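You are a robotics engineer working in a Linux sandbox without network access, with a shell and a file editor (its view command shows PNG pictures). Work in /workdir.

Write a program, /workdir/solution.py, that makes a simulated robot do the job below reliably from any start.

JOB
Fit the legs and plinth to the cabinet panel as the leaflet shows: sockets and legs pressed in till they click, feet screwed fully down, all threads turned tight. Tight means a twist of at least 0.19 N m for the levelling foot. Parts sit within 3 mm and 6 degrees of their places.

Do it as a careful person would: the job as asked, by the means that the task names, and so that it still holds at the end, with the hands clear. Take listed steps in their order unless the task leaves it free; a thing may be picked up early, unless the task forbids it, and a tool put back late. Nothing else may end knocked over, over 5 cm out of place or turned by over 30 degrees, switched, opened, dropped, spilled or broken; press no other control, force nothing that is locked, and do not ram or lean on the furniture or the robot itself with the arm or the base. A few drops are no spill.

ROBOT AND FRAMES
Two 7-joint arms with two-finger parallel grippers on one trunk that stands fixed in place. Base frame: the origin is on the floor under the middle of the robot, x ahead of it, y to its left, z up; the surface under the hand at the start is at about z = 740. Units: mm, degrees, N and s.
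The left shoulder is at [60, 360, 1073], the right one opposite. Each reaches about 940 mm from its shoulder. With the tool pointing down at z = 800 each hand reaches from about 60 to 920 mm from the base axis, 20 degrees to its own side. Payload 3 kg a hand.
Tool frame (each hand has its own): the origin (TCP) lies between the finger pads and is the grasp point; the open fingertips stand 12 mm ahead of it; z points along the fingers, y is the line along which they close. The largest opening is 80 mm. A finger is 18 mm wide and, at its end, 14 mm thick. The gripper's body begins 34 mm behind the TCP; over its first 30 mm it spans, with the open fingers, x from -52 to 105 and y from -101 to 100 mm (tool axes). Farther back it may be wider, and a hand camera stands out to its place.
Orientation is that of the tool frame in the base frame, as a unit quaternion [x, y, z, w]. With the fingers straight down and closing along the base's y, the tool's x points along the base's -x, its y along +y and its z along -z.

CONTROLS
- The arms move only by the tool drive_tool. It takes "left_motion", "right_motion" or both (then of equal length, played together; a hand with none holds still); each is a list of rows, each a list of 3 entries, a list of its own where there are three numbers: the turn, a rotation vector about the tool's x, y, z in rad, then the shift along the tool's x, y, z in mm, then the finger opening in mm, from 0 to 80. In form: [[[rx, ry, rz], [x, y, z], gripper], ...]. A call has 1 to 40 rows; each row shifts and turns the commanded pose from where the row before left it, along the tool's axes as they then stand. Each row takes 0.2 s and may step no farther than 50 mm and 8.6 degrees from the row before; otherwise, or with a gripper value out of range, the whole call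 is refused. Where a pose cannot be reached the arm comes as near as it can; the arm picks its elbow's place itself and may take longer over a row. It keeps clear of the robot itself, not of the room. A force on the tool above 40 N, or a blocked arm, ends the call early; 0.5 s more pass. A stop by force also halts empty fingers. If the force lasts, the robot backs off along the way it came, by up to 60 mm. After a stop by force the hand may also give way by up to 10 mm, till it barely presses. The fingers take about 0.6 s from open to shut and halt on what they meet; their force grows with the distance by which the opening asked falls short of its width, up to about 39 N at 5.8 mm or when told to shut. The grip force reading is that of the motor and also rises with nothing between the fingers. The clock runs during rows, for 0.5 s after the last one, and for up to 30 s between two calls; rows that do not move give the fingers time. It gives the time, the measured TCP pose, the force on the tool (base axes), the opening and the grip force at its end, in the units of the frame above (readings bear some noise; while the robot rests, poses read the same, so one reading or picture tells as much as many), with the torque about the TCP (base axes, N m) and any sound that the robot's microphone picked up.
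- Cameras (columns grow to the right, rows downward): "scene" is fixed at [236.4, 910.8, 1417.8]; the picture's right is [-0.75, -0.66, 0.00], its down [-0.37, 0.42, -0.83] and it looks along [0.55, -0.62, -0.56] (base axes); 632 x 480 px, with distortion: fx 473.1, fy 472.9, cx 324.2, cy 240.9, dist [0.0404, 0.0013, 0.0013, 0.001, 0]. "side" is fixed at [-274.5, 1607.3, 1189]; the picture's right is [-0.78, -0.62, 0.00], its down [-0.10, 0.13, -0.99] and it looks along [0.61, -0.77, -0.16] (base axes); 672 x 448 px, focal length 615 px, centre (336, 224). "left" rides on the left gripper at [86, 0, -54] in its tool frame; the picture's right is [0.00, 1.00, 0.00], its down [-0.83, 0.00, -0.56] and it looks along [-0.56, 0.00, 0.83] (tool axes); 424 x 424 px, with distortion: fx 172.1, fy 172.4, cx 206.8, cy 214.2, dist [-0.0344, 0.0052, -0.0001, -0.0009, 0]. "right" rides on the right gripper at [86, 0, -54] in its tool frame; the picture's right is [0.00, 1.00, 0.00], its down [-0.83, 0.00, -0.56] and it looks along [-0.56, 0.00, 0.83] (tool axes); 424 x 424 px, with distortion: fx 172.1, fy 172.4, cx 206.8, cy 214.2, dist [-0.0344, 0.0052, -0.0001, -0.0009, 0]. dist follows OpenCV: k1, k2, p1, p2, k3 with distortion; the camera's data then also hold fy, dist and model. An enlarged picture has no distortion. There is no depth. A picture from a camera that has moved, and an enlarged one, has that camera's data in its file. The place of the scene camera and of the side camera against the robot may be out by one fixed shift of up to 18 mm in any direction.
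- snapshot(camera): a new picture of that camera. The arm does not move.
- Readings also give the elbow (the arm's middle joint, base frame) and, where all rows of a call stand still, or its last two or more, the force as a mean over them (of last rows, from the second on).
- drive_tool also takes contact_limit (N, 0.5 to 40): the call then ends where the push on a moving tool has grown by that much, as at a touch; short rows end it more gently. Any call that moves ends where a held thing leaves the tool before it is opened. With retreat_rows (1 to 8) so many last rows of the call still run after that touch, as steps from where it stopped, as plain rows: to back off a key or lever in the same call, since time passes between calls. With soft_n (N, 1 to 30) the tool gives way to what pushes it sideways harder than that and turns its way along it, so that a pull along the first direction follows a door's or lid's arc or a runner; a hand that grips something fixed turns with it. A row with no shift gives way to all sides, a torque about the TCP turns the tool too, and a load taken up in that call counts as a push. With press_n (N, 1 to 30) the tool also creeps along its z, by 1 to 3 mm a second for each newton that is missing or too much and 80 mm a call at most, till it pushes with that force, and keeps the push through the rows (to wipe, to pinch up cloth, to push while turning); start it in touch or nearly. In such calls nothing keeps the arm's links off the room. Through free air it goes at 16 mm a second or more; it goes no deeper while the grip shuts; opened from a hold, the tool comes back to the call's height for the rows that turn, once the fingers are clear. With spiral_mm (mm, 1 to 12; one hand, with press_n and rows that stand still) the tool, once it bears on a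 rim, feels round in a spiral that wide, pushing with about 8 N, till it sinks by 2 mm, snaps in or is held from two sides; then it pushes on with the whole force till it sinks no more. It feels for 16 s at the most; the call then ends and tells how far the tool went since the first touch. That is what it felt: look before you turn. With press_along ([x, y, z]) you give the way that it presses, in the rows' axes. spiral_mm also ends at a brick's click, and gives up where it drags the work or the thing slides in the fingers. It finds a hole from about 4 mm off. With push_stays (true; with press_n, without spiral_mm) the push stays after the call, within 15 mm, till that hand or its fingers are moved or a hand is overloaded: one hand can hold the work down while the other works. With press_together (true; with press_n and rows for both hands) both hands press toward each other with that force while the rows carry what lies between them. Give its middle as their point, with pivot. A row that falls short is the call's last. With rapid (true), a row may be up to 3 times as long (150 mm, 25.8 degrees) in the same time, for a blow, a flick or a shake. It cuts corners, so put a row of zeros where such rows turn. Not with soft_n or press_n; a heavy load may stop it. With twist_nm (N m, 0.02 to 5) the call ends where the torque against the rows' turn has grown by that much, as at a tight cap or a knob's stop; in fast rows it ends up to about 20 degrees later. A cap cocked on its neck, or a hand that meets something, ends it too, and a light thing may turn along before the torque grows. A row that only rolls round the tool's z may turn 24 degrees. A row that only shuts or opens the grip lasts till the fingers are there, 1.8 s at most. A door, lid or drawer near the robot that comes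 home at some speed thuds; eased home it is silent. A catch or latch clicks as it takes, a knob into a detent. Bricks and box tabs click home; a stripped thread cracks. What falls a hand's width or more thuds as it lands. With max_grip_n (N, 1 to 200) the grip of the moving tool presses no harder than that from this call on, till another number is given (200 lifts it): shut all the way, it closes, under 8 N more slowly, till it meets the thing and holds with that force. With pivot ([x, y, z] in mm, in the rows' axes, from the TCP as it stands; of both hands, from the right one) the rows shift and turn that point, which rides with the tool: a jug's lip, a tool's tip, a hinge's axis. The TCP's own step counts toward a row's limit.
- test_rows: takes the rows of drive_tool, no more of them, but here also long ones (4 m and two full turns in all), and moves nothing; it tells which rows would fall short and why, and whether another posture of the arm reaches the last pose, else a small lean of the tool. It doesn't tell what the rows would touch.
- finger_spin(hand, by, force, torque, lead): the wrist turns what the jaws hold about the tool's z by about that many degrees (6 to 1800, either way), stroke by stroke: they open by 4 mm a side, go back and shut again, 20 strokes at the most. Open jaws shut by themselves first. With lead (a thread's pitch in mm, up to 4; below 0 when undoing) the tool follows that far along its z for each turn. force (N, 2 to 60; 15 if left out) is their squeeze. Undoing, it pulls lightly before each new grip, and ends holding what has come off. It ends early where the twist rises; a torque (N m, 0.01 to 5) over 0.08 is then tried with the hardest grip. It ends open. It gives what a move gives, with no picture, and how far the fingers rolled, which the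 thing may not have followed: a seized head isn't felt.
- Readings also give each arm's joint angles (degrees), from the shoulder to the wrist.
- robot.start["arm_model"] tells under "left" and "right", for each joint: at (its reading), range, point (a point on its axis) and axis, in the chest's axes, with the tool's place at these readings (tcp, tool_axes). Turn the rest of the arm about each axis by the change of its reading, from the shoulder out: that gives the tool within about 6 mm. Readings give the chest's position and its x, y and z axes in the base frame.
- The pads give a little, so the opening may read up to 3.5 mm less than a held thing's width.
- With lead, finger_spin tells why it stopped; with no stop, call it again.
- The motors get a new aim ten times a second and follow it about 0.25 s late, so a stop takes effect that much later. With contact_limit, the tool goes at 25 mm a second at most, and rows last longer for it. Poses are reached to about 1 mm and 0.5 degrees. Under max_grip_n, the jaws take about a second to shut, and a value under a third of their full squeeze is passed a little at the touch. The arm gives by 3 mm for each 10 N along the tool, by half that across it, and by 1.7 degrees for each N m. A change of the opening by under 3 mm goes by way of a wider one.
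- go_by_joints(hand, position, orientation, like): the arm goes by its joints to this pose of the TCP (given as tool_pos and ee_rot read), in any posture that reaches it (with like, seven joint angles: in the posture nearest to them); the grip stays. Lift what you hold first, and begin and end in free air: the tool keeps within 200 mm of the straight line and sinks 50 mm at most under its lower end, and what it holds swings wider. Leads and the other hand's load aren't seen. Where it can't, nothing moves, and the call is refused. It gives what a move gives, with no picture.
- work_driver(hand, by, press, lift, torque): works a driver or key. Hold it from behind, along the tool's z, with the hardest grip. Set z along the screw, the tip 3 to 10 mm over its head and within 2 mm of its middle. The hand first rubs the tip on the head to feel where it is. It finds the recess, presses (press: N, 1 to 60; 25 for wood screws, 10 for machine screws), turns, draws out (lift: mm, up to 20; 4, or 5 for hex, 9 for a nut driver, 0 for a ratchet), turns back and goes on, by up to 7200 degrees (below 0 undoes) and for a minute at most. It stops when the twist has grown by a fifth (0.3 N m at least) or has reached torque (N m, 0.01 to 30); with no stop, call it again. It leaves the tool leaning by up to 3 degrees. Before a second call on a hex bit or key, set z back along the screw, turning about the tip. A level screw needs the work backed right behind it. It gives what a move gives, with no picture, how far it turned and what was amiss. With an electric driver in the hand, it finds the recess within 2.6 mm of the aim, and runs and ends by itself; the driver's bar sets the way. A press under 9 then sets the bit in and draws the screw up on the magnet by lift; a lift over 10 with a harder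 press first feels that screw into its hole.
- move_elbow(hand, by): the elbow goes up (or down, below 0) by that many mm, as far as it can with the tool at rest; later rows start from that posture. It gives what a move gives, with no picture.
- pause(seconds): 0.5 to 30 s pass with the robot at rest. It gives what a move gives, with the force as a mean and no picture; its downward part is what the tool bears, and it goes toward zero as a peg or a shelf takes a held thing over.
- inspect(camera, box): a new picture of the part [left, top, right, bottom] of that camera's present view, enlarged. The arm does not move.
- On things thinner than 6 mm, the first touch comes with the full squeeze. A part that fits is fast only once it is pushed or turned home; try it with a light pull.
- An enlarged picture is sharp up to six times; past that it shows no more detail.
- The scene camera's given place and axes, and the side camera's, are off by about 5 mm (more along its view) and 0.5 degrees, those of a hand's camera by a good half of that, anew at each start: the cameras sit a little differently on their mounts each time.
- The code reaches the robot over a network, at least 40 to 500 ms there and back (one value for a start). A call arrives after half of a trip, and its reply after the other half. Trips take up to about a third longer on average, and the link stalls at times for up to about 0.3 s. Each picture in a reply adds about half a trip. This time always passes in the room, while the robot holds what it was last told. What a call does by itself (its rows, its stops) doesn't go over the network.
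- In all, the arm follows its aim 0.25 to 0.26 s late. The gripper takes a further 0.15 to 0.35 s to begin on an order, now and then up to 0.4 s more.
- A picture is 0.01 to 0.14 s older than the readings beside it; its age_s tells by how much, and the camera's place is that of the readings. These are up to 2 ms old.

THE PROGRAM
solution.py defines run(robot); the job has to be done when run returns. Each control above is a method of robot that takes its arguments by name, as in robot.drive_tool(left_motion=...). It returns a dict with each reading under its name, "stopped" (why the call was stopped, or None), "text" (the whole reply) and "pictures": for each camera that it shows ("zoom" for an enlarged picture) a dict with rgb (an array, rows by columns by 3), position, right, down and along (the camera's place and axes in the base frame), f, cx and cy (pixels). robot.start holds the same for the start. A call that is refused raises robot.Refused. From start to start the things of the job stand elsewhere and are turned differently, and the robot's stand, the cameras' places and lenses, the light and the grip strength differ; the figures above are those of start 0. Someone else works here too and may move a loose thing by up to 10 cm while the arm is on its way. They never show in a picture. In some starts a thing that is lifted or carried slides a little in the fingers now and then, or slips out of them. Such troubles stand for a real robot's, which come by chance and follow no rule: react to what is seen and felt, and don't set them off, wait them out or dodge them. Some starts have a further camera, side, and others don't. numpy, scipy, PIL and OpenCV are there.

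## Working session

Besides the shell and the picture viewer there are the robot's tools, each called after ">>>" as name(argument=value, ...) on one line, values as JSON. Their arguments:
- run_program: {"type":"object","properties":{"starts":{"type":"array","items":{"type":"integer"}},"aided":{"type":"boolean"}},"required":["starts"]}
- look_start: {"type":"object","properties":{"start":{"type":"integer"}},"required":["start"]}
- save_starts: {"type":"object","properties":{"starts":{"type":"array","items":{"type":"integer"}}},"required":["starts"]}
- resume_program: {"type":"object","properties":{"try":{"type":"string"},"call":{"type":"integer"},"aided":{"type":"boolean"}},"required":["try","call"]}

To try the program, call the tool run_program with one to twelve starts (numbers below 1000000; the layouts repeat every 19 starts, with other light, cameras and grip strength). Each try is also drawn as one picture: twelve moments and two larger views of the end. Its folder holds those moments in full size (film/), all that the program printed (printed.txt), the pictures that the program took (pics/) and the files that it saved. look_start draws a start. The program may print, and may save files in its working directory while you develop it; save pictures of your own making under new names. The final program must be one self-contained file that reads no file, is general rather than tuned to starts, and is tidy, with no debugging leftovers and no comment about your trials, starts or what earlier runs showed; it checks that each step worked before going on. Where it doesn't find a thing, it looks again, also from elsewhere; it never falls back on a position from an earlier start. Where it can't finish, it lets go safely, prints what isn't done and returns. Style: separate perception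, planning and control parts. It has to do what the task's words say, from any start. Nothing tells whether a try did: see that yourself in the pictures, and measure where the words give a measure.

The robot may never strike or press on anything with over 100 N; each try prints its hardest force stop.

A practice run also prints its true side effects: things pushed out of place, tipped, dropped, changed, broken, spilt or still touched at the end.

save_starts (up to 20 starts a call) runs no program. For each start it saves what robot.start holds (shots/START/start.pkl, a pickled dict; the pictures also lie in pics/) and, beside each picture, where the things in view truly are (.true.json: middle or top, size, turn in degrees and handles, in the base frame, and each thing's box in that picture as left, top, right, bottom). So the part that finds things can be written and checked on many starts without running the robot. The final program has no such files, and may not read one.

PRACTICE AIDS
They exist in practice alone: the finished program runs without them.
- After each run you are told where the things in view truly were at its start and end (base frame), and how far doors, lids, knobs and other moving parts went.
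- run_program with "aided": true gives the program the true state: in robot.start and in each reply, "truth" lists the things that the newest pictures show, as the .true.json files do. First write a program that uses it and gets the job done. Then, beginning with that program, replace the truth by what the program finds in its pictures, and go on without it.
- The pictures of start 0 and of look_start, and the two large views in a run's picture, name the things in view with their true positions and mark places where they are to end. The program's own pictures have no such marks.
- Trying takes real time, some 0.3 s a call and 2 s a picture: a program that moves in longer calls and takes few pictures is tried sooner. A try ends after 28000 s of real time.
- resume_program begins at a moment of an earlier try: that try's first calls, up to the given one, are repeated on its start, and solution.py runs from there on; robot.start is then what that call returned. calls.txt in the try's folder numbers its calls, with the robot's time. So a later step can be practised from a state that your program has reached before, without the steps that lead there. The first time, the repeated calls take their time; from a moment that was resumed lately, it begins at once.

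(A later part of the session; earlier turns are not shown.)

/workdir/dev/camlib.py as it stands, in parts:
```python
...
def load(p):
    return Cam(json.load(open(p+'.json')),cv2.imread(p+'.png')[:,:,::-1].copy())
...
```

View /tmp/m.jpg

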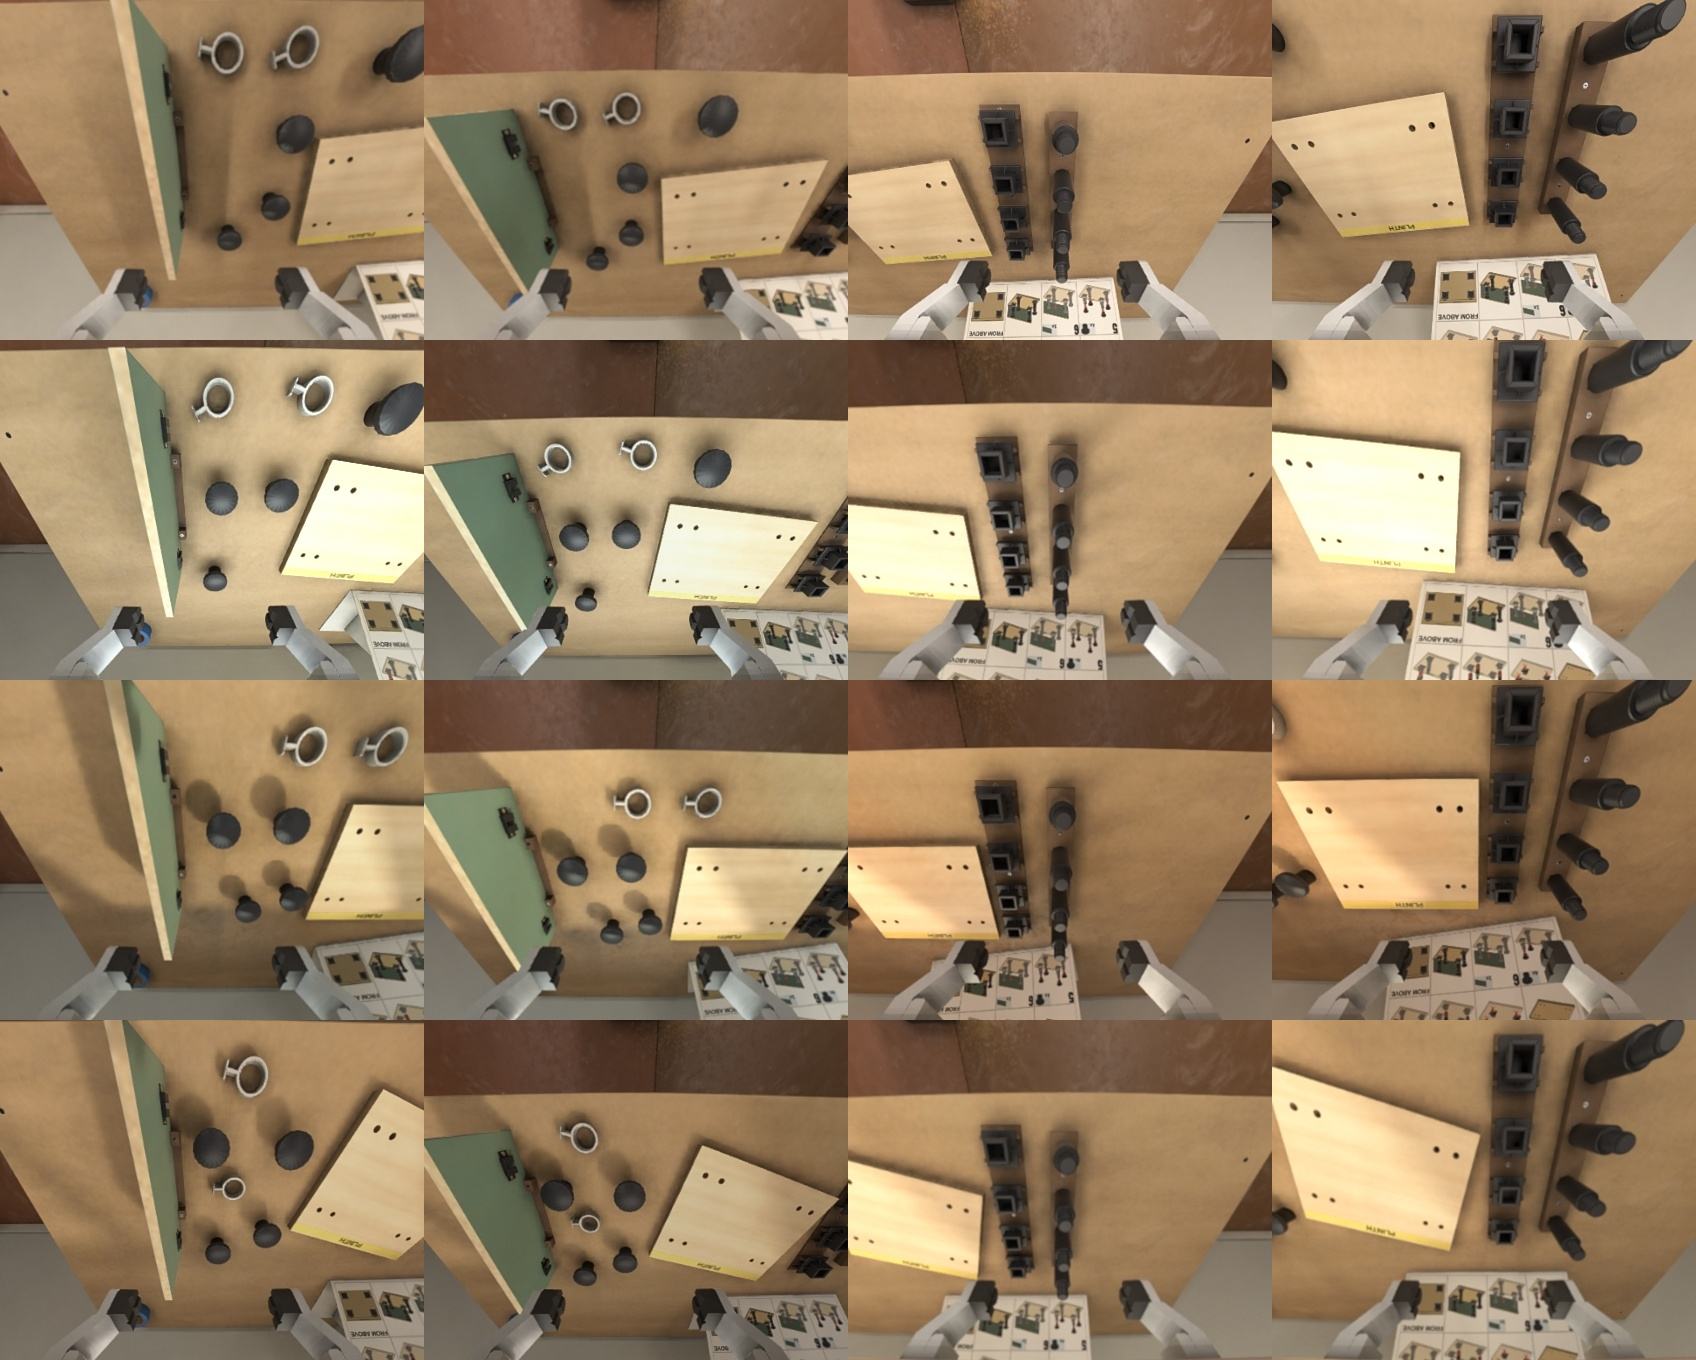

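```bash
mkdir -p /workdir/dev/src; cd /workdir/dev/src; cat > a_base.py <<'E'
"""Fit sockets, legs, clips, levelling feet and the plinth to the cabinet panel.

Lengths are in mm, angles in degrees, forces in N; places are in the robot's base frame.
"""
import itertools
from dataclasses import dataclass

import cv2
import numpy as np
from scipy import ndimage, optimize
from scipy.spatial.transform import Rotation

UP = np.array([0.0, 0.0, 1.0])


class Failure(Exception):
    """A step that could not be done."""


# ======================================================================================
# Geometry
# ======================================================================================

def wrap(angle, period=360.0):
    return (angle + period / 2) % period - period / 2


def heading(yaw):
    return np.array([np.cos(np.radians(yaw)), np.sin(np.radians(yaw)), 0.0])


def bearing(vector):
    return float(np.degrees(np.arctan2(vector[1], vector[0])))


def turn(vector):
    """Rotation matrix of a rotation vector given in degrees."""
    return Rotation.from_rotvec(np.asarray(vector, float), degrees=True).as_matrix()


def apart(a, b):
    """Horizontal distance of two points."""
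    return float(np.hypot(a[0] - b[0], a[1] - b[1]))


class Pose:
    """A rigid frame: origin p, axes in the columns of R."""

    def __init__(self, p=(0, 0, 0), R=None):
        self.p = np.array(p, float)
        self.R = np.eye(3) if R is None else np.array(R, float)

    @staticmethod
    def level(p, yaw=0.0):
        return Pose(p, turn(UP * yaw))

    def __mul__(self, other):
        return Pose(self(other.p), self.R @ other.R)

    def __call__(self, points):
        return np.asarray(points, float) @ self.R.T + self.p

    def inverse(self):
        return Pose(-self.R.T @ self.p, self.R.T)

    def shifted(self, shift):
        return Pose(self.p + shift, self.R)

    def raised(self, height):
        return self.shifted(UP * height)

    def turned(self, vector):
        return Pose(self.p, turn(vector) @ self.R)

    def angle_to(self, other):
        return float(np.degrees(Rotation.from_matrix(self.R.T @ other.R).magnitude()))

    @property
    def yaw(self):
        return bearing(self.R[:, 0])

    @property
    def tilt(self):
        return float(np.degrees(np.arccos(np.clip(abs(self.R[2, 2]), 0, 1))))


class Box:
    def __init__(self, low, high):
        self.low, self.high = np.array(low, float), np.array(high, float)

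    def distance(self, points):
        gap = np.maximum(self.low - points, points - self.high)
        return np.linalg.norm(np.maximum(gap, 0), axis=-1) + np.minimum(gap.max(-1), 0)

    def hides(self, points, eye):
        way = eye - points
        way = np.where(abs(way) < 1e-9, 1e-9, way)
        a, b = (self.low + 0.1 - points) / way, (self.high - 0.1 - points) / way
        return np.maximum(np.minimum(a, b).max(1), 0) < np.minimum(np.maximum(a, b).min(1), 1)

    def edges(self, eye):
        corners = list(itertools.product(*zip(self.low, self.high)))
        return [np.array([a, b]) for a, b in itertools.combinations(corners, 2)
                if np.count_nonzero(np.subtract(a, b)) == 1]

    def surface(self, step):
        axes = [np.linspace(a, b, int(np.ceil((b - a) / step)) + 1) for a, b in zip(self.low, self.high)]
        points = np.stack(np.meshgrid(*axes), -1).reshape(-1, 3)
        return points[self.distance(points) > -1e-6]


class Cylinder:
    def __init__(self, radius, bottom, top, x=0.0):
        self.radius, self.bottom, self.top = radius, bottom, top
        self.centre = np.array([x, 0.0, 0.0])

    def distance(self, points):
        q = points - self.centre
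        gap = np.stack([np.hypot(q[..., 0], q[..., 1]) - self.radius,
                        np.maximum(self.bottom - q[..., 2], q[..., 2] - self.top)], -1)
        return np.linalg.norm(np.maximum(gap, 0), axis=-1) + np.minimum(gap.max(-1), 0)

    def hides(self, points, eye):
        q, way = points - self.centre, eye - points
        a = (way[:, :2] ** 2).sum(1) + 1e-9
        b = (q[:, :2] * way[:, :2]).sum(1)
        root = b * b - a * ((q[:, :2] ** 2).sum(1) - (self.radius - 0.2) ** 2)
        half = np.sqrt(np.maximum(root, 0))
        rise = np.where(abs(way[:, 2]) < 1e-9, 1e-9, way[:, 2])
        low, high = (self.bottom + 0.1 - q[:, 2]) / rise, (self.top - 0.1 - q[:, 2]) / rise
        enter = np.maximum(np.maximum((-b - half) / a, np.minimum(low, high)), 0)
        leave = np.minimum(np.minimum((-b + half) / a, np.maximum(low, high)), 1)
        return (root > 0) & (enter < leave)

    def edges(self, eye):
        lines = [circle(self.radius, z) + self.centre for z in (self.bottom, self.top)]
        way = eye - self.centre
        if np.hypot(way[0], way[1]) > self.radius * 1.3:
            spread = np.degrees(np.arccos(self.radius / np.hypot(way[0], way[1])))
            for side in (-1, 1):
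                flank = self.centre + self.radius * heading(bearing(way) + side * spread)
                lines.append(np.array([flank + UP * self.bottom, flank + UP * self.top]))
        return lines

    def surface(self, step):
        heights = np.linspace(self.bottom, self.top, int(np.ceil((self.top - self.bottom) / step)) + 1)
        count = int(np.ceil(2 * np.pi * self.radius / step)) + 3
        return np.vstack([circle(self.radius, z, count) for z in heights]) + self.centre


def circle(radius, z, count=48):
    angles = np.linspace(0, 2 * np.pi, count + 1)
    return np.stack([radius * np.cos(angles), radius * np.sin(angles), np.full(count + 1, float(z))], 1)


def rectangle(x, y, z):
    return np.array([[-x, -y, z], [x, -y, z], [x, y, z], [-x, y, z], [-x, -y, z]], float)


def block(x, y, bottom, top):
    return Box((-x, -y, bottom), (x, y, top))


class Shape:
    """A part as solids and further edge lines, with the origin in the middle of its top."""

    def __init__(self, name, solids, lines=(), period=0.0):
        self.name, self.solids, self.lines, self.period = name, solids, list(lines), period

    def distance(self, points):
        return np.min([solid.distance(points) for solid in self.solids], 0)

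    def hides(self, points, eye):
        hidden = np.zeros(len(points), bool)
        for solid in self.solids:
            hidden |= solid.hides(points, eye)
        return hidden

    def surface(self, step):
        return np.vstack([solid.surface(step) for solid in self.solids])

    def outline(self, eye, step):
        """Points and directions along the edges that can be seen from eye."""
        points, tangents = [], []
        for line in self.lines + [edge for solid in self.solids for edge in solid.edges(eye)]:
            pieces = np.diff(line, axis=0)
            lengths = np.linalg.norm(pieces, axis=1)
            ends = np.cumsum(lengths)
            count = max(1, int(ends[-1] / step))
            along = (np.arange(count) + 0.5) * ends[-1] / count
            piece = np.searchsorted(ends, along)
            direction = pieces[piece] / lengths[piece, None]
            points.append(line[piece + 1] - direction * (ends[piece] - along)[:, None])
            tangents.append(direction)
        points, tangents = np.vstack(points), np.vstack(tangents)
        seen = ~self.hides(points, eye)
        return points[seen], tangents[seen]


# ======================================================================================
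# The kit
# ======================================================================================

TABLE = 740.0
PANEL_THICKNESS = 18.0
PEG_SPACING = 16.0
STATIONS = np.array([[-106.0, -80, 0], [106, -80, 0], [-106, 62, 0], [106, 62, 0]])
HOLES = np.array([station + [side * PEG_SPACING, 0, 0] for station in STATIONS for side in (-1, 1)])

PANEL = Shape("panel", [block(150, 120, -PANEL_THICKNESS, 0)], period=360)
HOLE = Shape("hole", [], [circle(5.0, 0)])
SOCKET = Shape("socket", [block(17, 17, -25, 0), block(27, 27, -30, -25)],
               [rectangle(11.5, 11.5, -1.5), rectangle(13, 13, 0)], period=90)
LEG = Shape("leg", [Cylinder(11, -28, 0), Cylinder(16, -103, -28)])
CLIP = Shape("clip", [Cylinder(20.75, -18, 0), Box((20, -2.5, -18), (33.5, 2.5, 0)),
                      Box((33.5, -10, -18), (36.5, 10, 0))], [circle(16.5, 0)], period=360)
FOOT = Shape("foot", [Cylinder(26.8, -11, 0), Cylinder(15.5, -44, -11)])
PLINTH = Shape("plinth", [block(150, 9, -140, 0)], period=180)

E
cat > b_perc.py <<'E'
# ======================================================================================
# Perception
# ======================================================================================

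def fingers(width):
    """What the fingers and the palm hide from the hand's camera, in the tool frame."""
    half = width / 2
    solids = [Box((-60, -110, -90), (36, 110, -32))]
    for side in (-1, 1):
        for reach, thick, back, front in ((11, 17, -14, 14), (15, 34, -36, -8)):
            inner, outer = sorted((side * (half - 1.5), side * (half + thick)))
            solids.append(Box((-reach, inner, back), (reach, outer, front)))
    return Shape("fingers", solids)


class View:
    """One picture of a hand's camera; mount corrects the camera's given place."""

    def __init__(self, picture, tool, width, mount=None):
        self.rgb = np.asarray(picture["rgb"], np.float32)
        u, _, v = np.linalg.svd(np.array([picture["right"], picture["down"], picture["along"]], float).T)
        self.given = Pose(picture["position"], u @ v)
        self.camera = self.given * (mount or Pose())
        self.focal = np.array([picture["f"], picture.get("fy", picture["f"])], float)
        self.centre = np.array([picture["cx"], picture["cy"]], float)
        self.dist = np.array(picture.get("dist", np.zeros(5)), float)
        self.screens = [(fingers(width), tool)]
        self.light = self.rgb.mean(2)
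        self.warmth = np.log((self.rgb[..., 0] + 10) / (self.rgb[..., 2] + 10))
        self._fields = {}

    def project(self, points, camera=None):
        q = (camera or self.camera).inverse()(points)
        depth = np.maximum(q[..., 2], 1e-3)
        x, y = np.clip(q[..., 0] / depth, -2.5, 2.5), np.clip(q[..., 1] / depth, -2.5, 2.5)
        k1, k2, p1, p2, k3 = self.dist
        r = x * x + y * y
        gain = 1 + r * (k1 + r * (k2 + r * k3))
        return np.stack([x * gain + 2 * p1 * x * y + p2 * (r + 2 * x * x),
                         y * gain + p1 * (r + 2 * y * y) + 2 * p2 * x * y], -1) * self.focal + self.centre

    def pixel_size(self, point):
        return max(self.camera.inverse()(point)[2], 20.0) / self.focal[0]

    def sees(self, points, margin=3):
        flat = points.reshape(-1, 3)
        pixels = self.project(flat)
        seen = ((pixels > margin) & (pixels < np.array(self.light.shape[::-1]) - 1 - margin)).all(1)
        for shape, pose in self.screens:
            local = pose.inverse()
            seen[seen] = ~shape.hides(local(flat[seen]), local(self.camera.p))
        return seen.reshape(points.shape[:-1])

    def grain(self, blur):
        """Edge strength and direction of every pixel, as a vector of twice the edge's angle."""
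        blur = round(max(blur, 0.7), 1)
        if blur not in self._fields:
            xx = yy = xy = 0.0
            for channel in (np.log(self.light + 20), self.warmth * 0.7):
                gy, gx = np.gradient(cv2.GaussianBlur(channel, (0, 0), blur) * blur)
                xx, yy, xy = xx + gx * gx, yy + gy * gy, xy + gx * gy
            size = np.sqrt(xx + yy) + 1e-6
            self._fields[blur] = np.dstack([xx - yy, 2 * xy]) / (size * (size + 0.04))[..., None]
        return self._fields[blur]


def sample(image, pixels):
    pixels = pixels.astype(np.float32)
    return cv2.remap(image, pixels[..., 0], pixels[..., 1], cv2.INTER_LINEAR)


def project_outline(shape, pose, view, step):
    """The part's visible edge points (its own frame), their pixels and the normals there."""
    points, tangents = shape.outline(pose.inverse()(view.camera.p), step)
    seen = view.sees(pose(points))
    points, tangents = points[seen], tangents[seen]
    pixels = view.project(pose(points))
    along = view.project(pose(points + tangents)) - pixels
    length = np.linalg.norm(along, axis=1)
    keep = length > 0.15 / view.pixel_size(pose.p)
    return points[keep], pixels[keep], along[keep, ::-1] * [-1, 1] / length[keep, None]


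def search(shape, pose, views, shifts, yaws, step):
    """The pose, among those shifted and turned so, whose outline lies best on the pictures' edges."""
    best, best_score = pose, -np.inf
    for yaw in yaws:
        turned = pose.turned(UP * yaw)
        total, count = np.zeros(len(shifts)), 1
        for view in views:
            points, _, normals = project_outline(shape, turned, view, max(2.0, 2 * step))
            if len(points):
                pixels = view.project(turned(points)[None] + shifts[:, None])
                grain = sample(view.grain(0.55 * step / view.pixel_size(pose.p)), pixels)
                total += (grain[..., 0] @ (normals[:, 0] ** 2 - normals[:, 1] ** 2)
                          + grain[..., 1] @ (2 * normals[:, 0] * normals[:, 1]))
                count += len(points)
        if total.max() / count > best_score:
            best, best_score = turned.shifted(shifts[total.argmax()]), total.max() / count
    return best, best_score


def nearest_edges(view, pixels, normals, reach):
    """Offset (pixels, along the normal) and weight of the clearest edge near each pixel."""
    steps = np.arange(-np.ceil(reach) - 2, np.ceil(reach) + 2.01, 0.5)
    image = cv2.GaussianBlur(view.rgb, (0, 0), 0.8)
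    line = pixels[:, None] + steps[None, :, None] * normals[:, None]
    profile = sum(sample(image, line + side * normals[:, None, ::-1] * [-1, 1]) for side in (-1, 0, 1)) / 3
    slope = np.linalg.norm(profile[:, 2:] - profile[:, :-2], axis=2)
    slope /= np.linalg.norm(profile, axis=2).mean(1, keepdims=True) + 40
    left, middle, right, steps = slope[:, :-2], slope[:, 1:-1], slope[:, 2:], steps[2:-2]
    peak = (middle >= left) & (middle > right) & (abs(steps) <= reach)
    choice = (peak * np.sqrt(middle) * np.exp(-(steps / reach) ** 2)).argmax(1)
    rows = np.arange(len(pixels))
    a, b, c = left[rows, choice], middle[rows, choice], right[rows, choice]
    offset = steps[choice] + 0.25 * (a - c) / np.minimum(a - 2 * b + c, -1e-9) * peak[rows, choice]
    return offset, peak[rows, choice] * b * b / (b * b + 0.03 ** 2)


def refine(shape, pose, views, freedom, reaches=(1.5, 1.0, 0.6, 0.6)):
    """Pull the outline onto the edges. freedom: expected errors of x, y, z and of the turns about them."""
    freedom = np.array(freedom, float)
    start, change, quality = pose, np.zeros(6), 0.0
    for reach in reaches:
        rows, offsets, weights, scales = [], [], [], []
        for view in views:
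            size = view.pixel_size(pose.p)
            points, pixels, normals = project_outline(shape, pose, view, max(1.0, 2 * size))
            if len(points) == 0:
                continue
            offset, weight = nearest_edges(view, pixels, normals, max(reach / size, 1.5))
            moves = [pose.shifted(axis * 0.1) for axis in np.eye(3)] + [pose.turned(axis * 0.1) for axis in np.eye(3)]
            rows.append(np.stack([((view.project(m(points)) - pixels) * normals).sum(1) * 10 for m in moves], 1))
            offsets.append(offset)
            weights.append(weight)
            scales.append(np.full(len(points), max(0.5 * reach / size, 0.8)))
        if not rows:
            return pose, 0.0
        rows, offsets, weights, scales = np.vstack(rows) * freedom, *map(np.concatenate, (offsets, weights, scales))
        step = np.zeros(6)
        for _ in range(5):
            agreement = weights / (1 + ((offsets - rows @ step) / scales) ** 2) ** 2
            weighted = rows * (agreement / scales ** 2 * 0.3)[:, None]
            step = np.linalg.solve(weighted.T @ rows + np.eye(6), weighted.T @ offsets - change)
        change += step
        pose = start.shifted((change * freedom)[:3]).turned((change * freedom)[3:])
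        quality = float(agreement.mean())
    return pose, quality


def grid(reach, step, heights=(0.0,)):
    axis = np.arange(-np.ceil(reach / step), np.ceil(reach / step) + 1) * step
    return np.stack(np.meshgrid(axis, axis, np.array(heights, float)), -1).reshape(-1, 3)


def locate(shape, guess, views, reach=6.0, spin=0.0):
    """Pose and quality (0 to 1) of a level part within reach mm and spin degrees of the guess."""
    step = max(1.0, reach / 10)
    yaw_step = min(4.0 * step, 10.0)
    yaws = np.arange(-np.ceil(spin / yaw_step), np.ceil(spin / yaw_step) + 1) * yaw_step
    pose, _ = search(shape, guess, views, grid(reach, step), yaws, step)
    pose, _ = search(shape, pose, views, grid(1.5 * step, 0.5), (-4, -2, 0, 2, 4) if spin else (0,), 0.7)
    return refine(shape, pose, views, (3, 3, 0, 0, 0, 5 if spin else 0))


class Plan:
    """A level grid over the table, onto which pictures are laid."""

    def __init__(self, low, high, step):
        self.step = step
        self.xy = np.stack(np.meshgrid(np.arange(low[0], high[0], step), np.arange(low[1], high[1], step),
                                       indexing="ij"), -1)

    def lay(self, view, image, z):
        points = np.dstack([self.xy, np.full(self.xy.shape[:2], z)])
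        return sample(image, view.project(points)), view.sees(points)

    def ring(self, image, inner, outer):
        axis = np.arange(-np.ceil(outer / self.step), np.ceil(outer / self.step) + 1) * self.step
        radius = np.hypot(*np.meshgrid(axis, axis))
        kernel = ((radius >= inner) & (radius <= outer)).astype(np.float32)
        return cv2.filter2D(image.astype(np.float32), -1, kernel / kernel.sum())

    def peaks(self, score, floor, spacing, most):
        score, found = score.copy(), []
        while len(found) < most and score.max() > floor:
            xy = self.xy.reshape(-1, 2)[score.argmax()]
            found.append(xy)
            score[np.linalg.norm(self.xy - xy, axis=2) < spacing] = floor
        return found


def find_panel(views, low, high, top):
    """The panel by its pattern of holes; the yellow tape tells its front from its back."""
    plan = Plan(low, high, 1.5)
    total, count = 0.0, 0.5
    for view in views:
        light, seen = plan.lay(view, np.log(view.light + 10), top)
        around = cv2.morphologyEx(light, cv2.MORPH_OPEN, np.ones((3, 3)))
        rim = np.min([np.roll(around, np.round(heading(a)[:2] * 6.5).astype(int), (0, 1))
                      for a in range(0, 360, 45)], 0)
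        total, count = total + np.clip(rim - plan.ring(light, 0, 3), 0, 1) * seen, count + seen
    spots = np.array(plan.peaks(total / count, 0.15, 12, 30)).reshape(-1, 2)
    best, best_score = None, 4.0
    for (a, b), (i, j) in itertools.product(itertools.permutations(spots, 2), ((0, 3), (4, 7), (0, 4), (3, 7))):
        if abs(apart(a, b) - apart(HOLES[i], HOLES[j])) < 7:
            pose = Pose.level((*(a + b) / 2, top), bearing(b - a) - bearing(HOLES[j] - HOLES[i]))
            pose = pose * Pose(-(HOLES[i] + HOLES[j]) / 2)
            gaps = np.linalg.norm(pose(HOLES)[:, None, :2] - spots, axis=2).min(1)
            score = np.exp(-(gaps / 6) ** 2).sum()
            if score > best_score:
                best, best_score = pose, score
    if best is None:
        return None
    flipped = best * Pose.level((0, STATIONS[0, 1] + STATIONS[2, 1], 0), 180)
    return max((best, flipped), key=lambda pose: tape_contrast(pose, views))


def tape_contrast(panel, views):
    strips = np.array([[(u, v, 0) for u in np.linspace(-140, 140, 29)] for v in (112.0, 92.0)])
    contrasts = [0.0]
    for view in views:
        colour = sample(view.rgb, view.project(panel(strips)))
        yellow = np.log((colour[..., 1] + 10) / (colour[..., 2] + 10))
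        contrasts += list((yellow[0] - yellow[1])[view.sees(panel(strips)).all(0)])
    return float(np.median(contrasts))


def sight_holes(panel, views, reach):
    """(view, hole, pixel) for every hole that shows clearly."""
    sightings = []
    for view, hole in itertools.product(views, HOLES):
        if view.sees(panel(hole + circle(8 + reach, 0, 8))).all():
            pose, quality = locate(HOLE, Pose(panel(hole)), [view], reach)
            if quality > 0.6:
                sightings.append((view, hole, view.project(pose.p)))
    return sightings


def calibrate(panel, sightings):
    """How the camera really sits on the hand, the panel's pose, and the error left (mm)."""
    def unpack(x):
        return Pose(x[:3], turn(x[3:6])), panel.shifted(x[6:9]).turned(UP * x[9])

    def misses(x):
        mount, pose = unpack(x)
        return np.array([(view.project(pose(hole), view.given * mount) - pixel) * view.pixel_size(pose(hole))
                         for view, hole, pixel in sightings])

    spread = np.array([4, 4, 4, 0.5, 0.5, 0.5, 20, 20, 3, 10])
    x = optimize.least_squares(lambda x: np.r_[misses(x).ravel() / 0.2, x / spread], np.zeros(10), loss="soft_l1").x
    return (*unpack(x), float(np.median(np.linalg.norm(misses(x), axis=1))))

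E
cd /workdir; cat > dev/off.py <<'E'
import sys,glob,json,os,time
import numpy as np, cv2
np.set_printoptions(suppress=True,precision=2,linewidth=200)
_src=''.join(open(f).read() for f in sorted(glob.glob('/workdir/dev/src/[a-y]_*.py')))
exec(compile(_src,'sol','exec'),globals())
CAM=Pose([86,0,-54],np.array([[0,1,0],[-.827,0,-.562],[-.562,0,.827]]).T)
def loadview(f,mount=None,width=80):
    d=json.load(open(f[:-4]+'.json')); d['rgb']=cv2.imread(f)[:,:,::-1]
    g=Pose(d['position'],np.array([d['right'],d['down'],d['along']]).T)
    return View(d,g*CAM.inverse(),width,mount)
def pics(run,kind): return [f for f in sorted(glob.glob(f'{run}/pics/*_{kind}.png'),key=lambda f:int(os.path.basename(f).split('_')[0])) if not os.path.basename(f).startswith('000')]
def truth(s):
    seen={}
    for f in glob.glob(f'/workdir/shots/{s%19}/pics/*.true.json'):
        for t in json.load(open(f))['things']: seen[(t['name'],tuple(t['centre']))]=t
    return list(seen.values())
def overlay(view,items,scale=2,gamma=0.6,step=2.0):
    im=cv2.resize((255*(view.rgb/255)**gamma).astype(np.uint8)[:,:,::-1],None,fx=scale,fy=scale,interpolation=cv2.INTER_CUBIC).copy()
    for shape,pose in items:
        _,px,_=project_outline(shape,pose,view,step)
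        for u in px: cv2.circle(im,tuple(int(v) for v in np.round(((u+.5)*scale-.5)*16)),14,(0,0,255),-1,cv2.LINE_AA,4)
    return im
def tile(ims,cols,out='/tmp/m.jpg'):
    ims=list(ims)
    while len(ims)%cols: ims.append(ims[0]*0)
    cv2.imwrite(out,np.vstack([np.hstack(ims[i:i+cols]) for i in range(0,len(ims),cols)]),[cv2.IMWRITE_JPEG_QUALITY,90])
STARTS=(0,1,2,4,5,6,8,11,12,14,15,17)
E
cat > /tmp/t2.py <<'E'
exec(open('/workdir/dev/off.py').read())
import pickle
M={}
for s in STARTS:
    t0=time.time()
    V=[loadview(f) for f in pics(f'runs/011_start{s}','left')]
    P=find_panel(V[2:3],(500,-50),(1050,480),758)
    t=[t for t in truth(s) if 'panel' in t['name']][0]
    t1=time.time()
    S=sight_holes(P,V[2:],7)
    m,Q,e=calibrate(P,S)
    for v in V: v.camera=v.given*m
    S=sight_holes(Q,V[2:],2)
    m,Q,e=calibrate(Q.shifted([0,0,758-Q.p[2]]),S); M[s]=(m.p,m.R)
    print(s,P.p-t['centre'],round(wrap(P.yaw-t['yaw']),1),len(S),'mount',m.p,np.degrees(Rotation.from_matrix(m.R).as_rotvec()),'panel',Q.p-t['centre'],round(wrap(Q.yaw-t['yaw']),2),'err %.2f'%e,'t %.1f %.1f'%(t1-t0,time.time()-t1))
pickle.dump(M,open('/tmp/mounts.pkl','wb'))
E
python /tmp/t2.py
```

```text
0 [-1.7   0.29  9.  ] -0.1 38 mount [-1.51 -0.67  0.92] [-0.06  0.    0.05] panel [-0.01  0.11  8.53] -0.43 err 0.49 t 0.5 1.9
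1 [-0.13 -1.45  9.  ] 0.2 40 mount [ 1.88  3.01 -4.52] [ 0.62 -0.17 -0.3 ] panel [-0.05  0.14  8.04] 0.14 err 0.57 t 0.4 2.5
2 [-1.51 -1.06  9.  ] 0.5 38 mount [ 0.02  2.39 -4.31] [ 0.18  0.08 -0.08] panel [-0.2  -0.3   8.65] 0.3 err 0.51 t 0.4 3.2
4 [-1.25 -1.25  9.  ] -0.6 39 mount [-0.24  0.51  1.14] [ 0.13  0.17 -0.4 ] panel [0.5  0.11 7.83] -0.35 err 0.52 t 0.5 3.1
5 [-10.6   -0.98   9.  ] -0.5 33 mount [0.88 2.68 1.64] [-0.65 -0.13 -0.11] panel [-0.41 -0.83  8.06] -0.35 err 0.48 t 0.5 2.3
6 [-4.47 -1.15  9.  ] -0.4 39 mount [-0.39  3.07  1.06] [ 0.31 -0.08 -0.06] panel [-0.15 -0.57  8.04] -0.22 err 0.47 t 0.5 2.7
8 [-4.41  0.01  9.  ] 0.6 39 mount [-1.13  1.67 -1.91] [-0.24  0.01 -0.01] panel [-0.06 -0.11  7.73] 0.39 err 0.47 t 0.3 2.4
11 [ 0.24 -3.84  9.  ] -0.4 38 mount [ 2.8  -0.86 -1.49] [-0.21  0.15 -0.21] panel [ 0.64 -0.14  8.51] -0.18 err 0.55 t 0.3 2.1
12 [-3.  -3.5  9. ] -0.0 37 mount [ 2.55  3.39 -2.48] [ 0.21 -0.    0.14] panel [ 0.17 -0.05  8.41] -0.41 err 0.59 t 0.4 2.3
14 [ 0.4  -2.95  9.  ] 0.2 36 mount [ 2.49 -0.29 -0.77] [ 0.05  0.01 -0.17] panel [0.28 0.44 8.99] 0.36 err 0.49 t 0.4 2.1
15 [-17.09  -2.85   9.  ] -179.7 29 mount [ 1.09 -0.44  1.05] [ 0.16 -0.18 -0.2 ] panel [-17.6   -3.65   7.77] -179.52 err 0.47 t 0.4 2.1
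17 [-3.05 -2.61  9.  ] 0.1 22 mount [-1.76  0.3  -7.52] [-0.1  -0.07  0.17] panel [-0.33 -0.31  7.37] 0.12 err 0.61 t 0.5 2.7
```

```bash
cd /workdir; python - <<'E'
import re
s=open('dev/src/b_perc.py').read()
s=s.replace("yellow = np.log((colour[..., 1] + 10) / (colour[..., 2] + 10))","yellow = np.log(colour + 10) @ [-1, 2, -1]")
open('dev/src/b_perc.py','w').write(s)
E
cat > /tmp/t3.py <<'E'
exec(open('/workdir/dev/off.py').read())
D=[]
for s in STARTS:
    V=[loadview(f) for f in pics(f'runs/011_start{s}','left')]
    P=find_panel(V[2:3],(500,-50),(1050,480),758)
    S=sight_holes(P,V[2:],7)
    m,Q,e=calibrate(P,S)
    for v in V: v.camera=v.given*m
    S=sight_holes(Q,V[2:],3)
    D.append((Q,S))
def mis(x,k):
    H=x[:16].reshape(8,2); y=x[16+10*k:26+10*k]; Q,S=D[k]
    m=Pose(y[:3],turn(y[3:6])); P=Q.shifted(y[6:9]).turned(UP*y[9])
    return np.array([(v.project(P(h+np.r_[H[np.argmin(abs(HOLES-h).sum(1))],0]),v.given*m)-px)*v.pixel_size(P(h)) for v,h,px in S])
sp=np.r_[np.full(16,5.),np.tile([4,4,4,.5,.5,.5,20,20,5,10],len(D))]
from scipy.sparse import lil_matrix
n=[2*len(S) for _,S in D]; J=lil_matrix((sum(n)+len(sp),len(sp))); o=0
for k,c in enumerate(n): J[o:o+c,:16]=1; J[o:o+c,16+10*k:26+10*k]=1; o+=c
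for i in range(len(sp)): J[o+i,i]=1
r=optimize.least_squares(lambda x:np.concatenate([mis(x,k).ravel()/.15 for k in range(len(D))]+[x/sp]),np.zeros(len(sp)),loss='soft_l1',jac_sparsity=J,x_scale='jac',max_nfev=60)
print(HOLES[:,:2]+r.x[:16].reshape(8,2))
for k,s in enumerate(STARTS):
    y=r.x[16+10*k:26+10*k]; print(s,len(D[k][1]),y[:6],D[k][0].p+y[6:9],np.median(np.linalg.norm(mis(r.x,k),axis=1)).round(2))
E
time python /tmp/t3.py
```

```text
[[-121.68  -79.49]
 [ -89.56  -79.48]
 [  88.59  -79.62]
 [ 120.54  -79.64]
 [-121.48   62.62]
 [ -89.44   62.57]
 [  88.68   62.32]
 [ 120.66   62.29]]
0 38 [-2.15 -1.35  1.89 -0.18  0.12  0.14] [764.61 186.66 757.9 ] 0.15
1 40 [ 1.37  2.32 -3.62  0.48 -0.1  -0.11] [796.53 196.69 757.48] 0.16
2 38 [ 0.23  1.24 -3.25 -0.01  0.07 -0.14] [736.27 214.33 757.93] 0.15
4 39 [-0.67 -0.71  2.23 -0.07  0.19 -0.19] [738.09 175.64 756.97] 0.14
5 33 [ 0.97  1.92  2.44 -0.81 -0.11 -0.15] [799.11 187.81 757.6 ] 0.2
6 39 [-0.85  2.28  1.81  0.14  0.02  0.01] [804.29 174.05 757.71] 0.17
8 39 [-2.05  0.85 -0.87 -0.4   0.16  0.15] [809.57 201.5  757.18] 0.19
11 38 [ 1.76 -1.94  0.25 -0.37  0.27  0.1 ] [759.62 191.34 757.26] 0.23
12 37 [ 2.08  2.42 -1.14  0.07  0.06  0.15] [794.76 230.4  757.35] 0.28
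14 36 [ 1.99 -1.08  0.15 -0.1   0.11 -0.17] [796.77 216.02 758.41] 0.15
15 29 [ 0.77 -0.54  1.7   0.09 -0.13 -0.05] [774.64 194.07 757.47] 0.15
17 22 [-2.44 -0.1  -7.14 -0.26  0.08  0.13] [761.11 202.47 757.36] 0.27
real	2m26.941s
user	2m26.305s
sys	0m1.082s
```

```bash
cd /workdir; sed -i 's/\[\[-106.0, -80, 0\], \[106, -80, 0\], \[-106, 62, 0\], \[106, 62, 0\]\]/[[-105.0, -80, 0], [105, -80, 0], [-105, 62, 0], [105, 62, 0]]/' dev/src/a_base.py
python - <<'E'
s=open('/workdir/dev/src/a_base.py').read()
s=s.replace('HOLE = Shape("hole", [], [circle(5.0, 0)])','''HOLE = Shape("hole", [], [circle(5.0, 0)])
HOLE_PAIR = Shape("hole pair", [], [circle(5.0, 0) + [side * PEG_SPACING, 0, 0] for side in (-1, 1)], period=180)''')
open('/workdir/dev/src/a_base.py','w').write(s)
s=open('/workdir/dev/src/b_perc.py').read()
a=s.index('def sight_holes'); b=s.index('def calibrate')
s=s[:a]+'''def sight_holes(panel, views, reach):
    """(view, hole, pixel) for every hole that shows clearly."""
    sightings = []
    for view, station in itertools.product(views, STATIONS):
        if not view.sees(panel(station + rectangle(PEG_SPACING + 7, 7, 0))).all():
            continue
        pair, _ = locate(HOLE_PAIR, panel * Pose(station), [view], reach)
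        for offset in np.array([[-PEG_SPACING, 0, 0], [PEG_SPACING, 0, 0]]):
            hole, quality = refine(HOLE, pair * Pose(offset), [view], (3, 3, 0, 0, 0, 0))
            if quality > 0.6:
                sightings.append((view, station + offset, view.project(hole.p)))
    return sightings


'''+s[b:]
open('/workdir/dev/src/b_perc.py','w').write(s)
E
sed -i 's/sight_holes(P,V\[2:\],7)/sight_holes(P,V[2:],14)/; s/sight_holes(Q,V\[2:\],2)/sight_holes(Q,V[2:],3)/' /tmp/t2.py; python /tmp/t2.py
cat > /tmp/t4.py <<'E'
exec(open('/workdir/dev/off.py').read())
import pickle
M=pickle.load(open('/tmp/mounts.pkl','rb')); ims=[]
for s in STARTS:
    Z=pics(f'runs/011_start{s}','zoom'); m=Pose(*M[s]); out=[]
    for f,sh,g in zip(Z,(SOCKET,SOCKET,LEG),((695,430,788),(611,430,788),(613,530,868))):
        v=loadview(f,m); t0=time.time()
        p,q=locate(sh,Pose(np.add(g,(2,-3,0))),[v],6,8 if sh.period else 0)
        p2,q2=refine(sh,p,[v],(3,3,3,0,0,5))
        out+=[p.p[:2]-g[:2],round(p.yaw,1),round(q,2),'z',round(p2.p[2]-g[2],1),'|']
        if s in(0,): ims.append(overlay(v,[(sh,p)]))
    print(s,*out,round(time.time()-t0,1))
    if s==0:
        T=[t for t in truth(s) if 'clip' in t['name']]; v=loadview(Z[3]); p,q=locate(CLIP,Pose.level((579,-15,758),-91),[v],8,20); p,q=refine(CLIP,p,[v],(3,3,5,0,0,5)); ims.append(overlay(v,[(CLIP,p)])); print(p.p,q)
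tile(ims,2)
E
python /tmp/t4.py
```

```text
0 [-1.7   0.29  9.  ] -0.1 37 mount [-2.29 -1.41  2.  ] [-0.18  0.15  0.12] panel [-0.03  0.14  8.92] -0.42 err 0.15 t 0.6 4.5
1 [-0.13 -1.45  9.  ] 0.2 40 mount [ 1.35  2.24 -3.47] [ 0.48 -0.1  -0.11] panel [-0.09  0.19  8.46] -0.02 err 0.16 t 0.4 4.3
2 [-1.51 -1.06  9.  ] 0.5 37 mount [ 0.14  0.96 -3.02] [-0.05  0.09 -0.17] panel [-0.22 -0.28  8.79] 0.4 err 0.16 t 0.4 3.7
4 [-1.25 -1.25  9.  ] -0.6 38 mount [-0.74 -0.64  2.36] [-0.05  0.2  -0.18] panel [0.52 0.09 8.01] -0.54 err 0.16 t 0.5 4.0
5 [-10.6   -0.98   9.  ] -0.5 32 mount [0.73 1.88 2.46] [-0.83 -0.06 -0.17] panel [-0.38 -0.76  8.72] -0.26 err 0.22 t 0.5 4.3
6 [-4.48 -0.15  9.  ] -0.4 38 mount [-0.84  2.35  1.94] [0.16 0.01 0.03] panel [-0.29 -0.49  8.73] -0.3 err 0.13 t 0.6 4.3
8 [-6.1   0.76  9.  ] 0.3 38 mount [-1.97  0.66 -0.78] [-0.43  0.14  0.17] panel [-0.06 -0.    8.18] 0.27 err 0.15 t 0.4 4.4
11 [ 0.04 -4.05  9.  ] -0.1 36 mount [ 1.73 -2.06  0.18] [-0.4   0.29  0.11] panel [ 0.94 -0.07  8.42] -0.43 err 0.23 t 0.5 4.3
12 [-3.  -3.5  9. ] -0.0 34 mount [ 1.76  2.43 -1.25] [0.04 0.14 0.21] panel [ 0.17 -0.05  8.65] -0.4 err 0.32 t 0.4 4.0
14 [ 0.4  -2.95  9.  ] 0.2 35 mount [ 2.05 -1.16  0.33] [-0.1   0.12 -0.21] panel [0.24 0.45 9.38] 0.47 err 0.13 t 0.6 4.3
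15 [0.65 0.32 9.  ] 0.3 21 mount [ 0.72 -0.53  1.57] [ 0.07 -0.06 -0.28] panel [-0.02  0.6   8.64] 0.53 err 0.14 t 0.5 3.9
17 [-3.28  2.18  9.  ] -0.0 21 mount [-2.32  0.04 -6.99] [-0.23  0.11 -0.02] panel [-0.37 -0.18  8.39] 0.35 err 0.28 t 0.5 4.2
0 [-0.33  0.35] -0.5 0.46 z -3.6 | [-0.56  0.28] 0.1 0.52 z -0.3 | [-0.18 -0.14] 0.0 0.51 z -0.5 | 0.2
[581.45 -18.58 755.95] 0.39785198763554736
1 [-0.66  1.08] 0.1 0.53 z -1.6 | [-0.53  0.42] 0.0 0.6 z -0.5 | [0.09 0.89] 0.0 0.5 z -1.2 | 0.2
2 [-0.43 -0.14] 0.4 0.59 z -1.9 | [-0.7   0.75] 0.6 0.52 z -0.2 | [ 0.11 -0.19] 0.0 0.4 z 0.6 | 0.2
4 [-0.31 -0.11] -0.1 0.52 z -2.3 | [-0.2  0.3] 0.3 0.44 z -1.3 | [0.34 0.18] 0.0 0.43 z -1.7 | 0.2
5 [-0.17 -0.22] 0.4 0.39 z -3.6 | [-0.16 -0.6 ] 0.0 0.47 z -0.8 | [ 0.06 -0.1 ] 0.0 0.56 z -1.3 | 0.2
6 [-0.36 -0.06] 0.0 0.49 z -2.5 | [0.   0.11] -0.1 0.58 z -0.3 | [ 0.9  -0.33] 0.0 0.62 z -1.2 | 0.2
8 [-0.45  0.04] -0.1 0.49 z -2.9 | [-0.03  0.2 ] -0.0 0.54 z -0.6 | [-0.42  0.23] 0.0 0.34 z -3.1 | 0.2
11 [-0.23  0.73] -0.3 0.5 z -3.9 | [0.16 1.  ] -0.3 0.42 z -1.1 | [0.43 0.19] 0.0 0.4 z -0.9 | 0.2
12 [-0.87  0.6 ] -0.2 0.46 z -4.2 | [-0.66  0.27] -0.1 0.53 z -0.3 | [-0.03  0.05] 0.0 0.49 z -1.5 | 0.2
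14 [-0.01  0.33] -0.3 0.45 z -2.6 | [-0.49  0.26] 0.2 0.54 z 0.2 | [0.48 0.06] 0.0 0.61 z -1.2 | 0.2
15 [-0.02  0.71] -0.4 0.37 z -3.5 | [-0.8   0.33] 0.4 0.51 z -0.1 | [0.79 0.43] 0.0 0.57 z -1.5 | 0.2
17 [-0.33 -0.07] 0.0 0.44 z -4.7 | [-0.51 -0.14] 0.2 0.41 z -1.1 | [ 0.08 -0.31] 0.0 0.38 z -2.0 | 0.2
```

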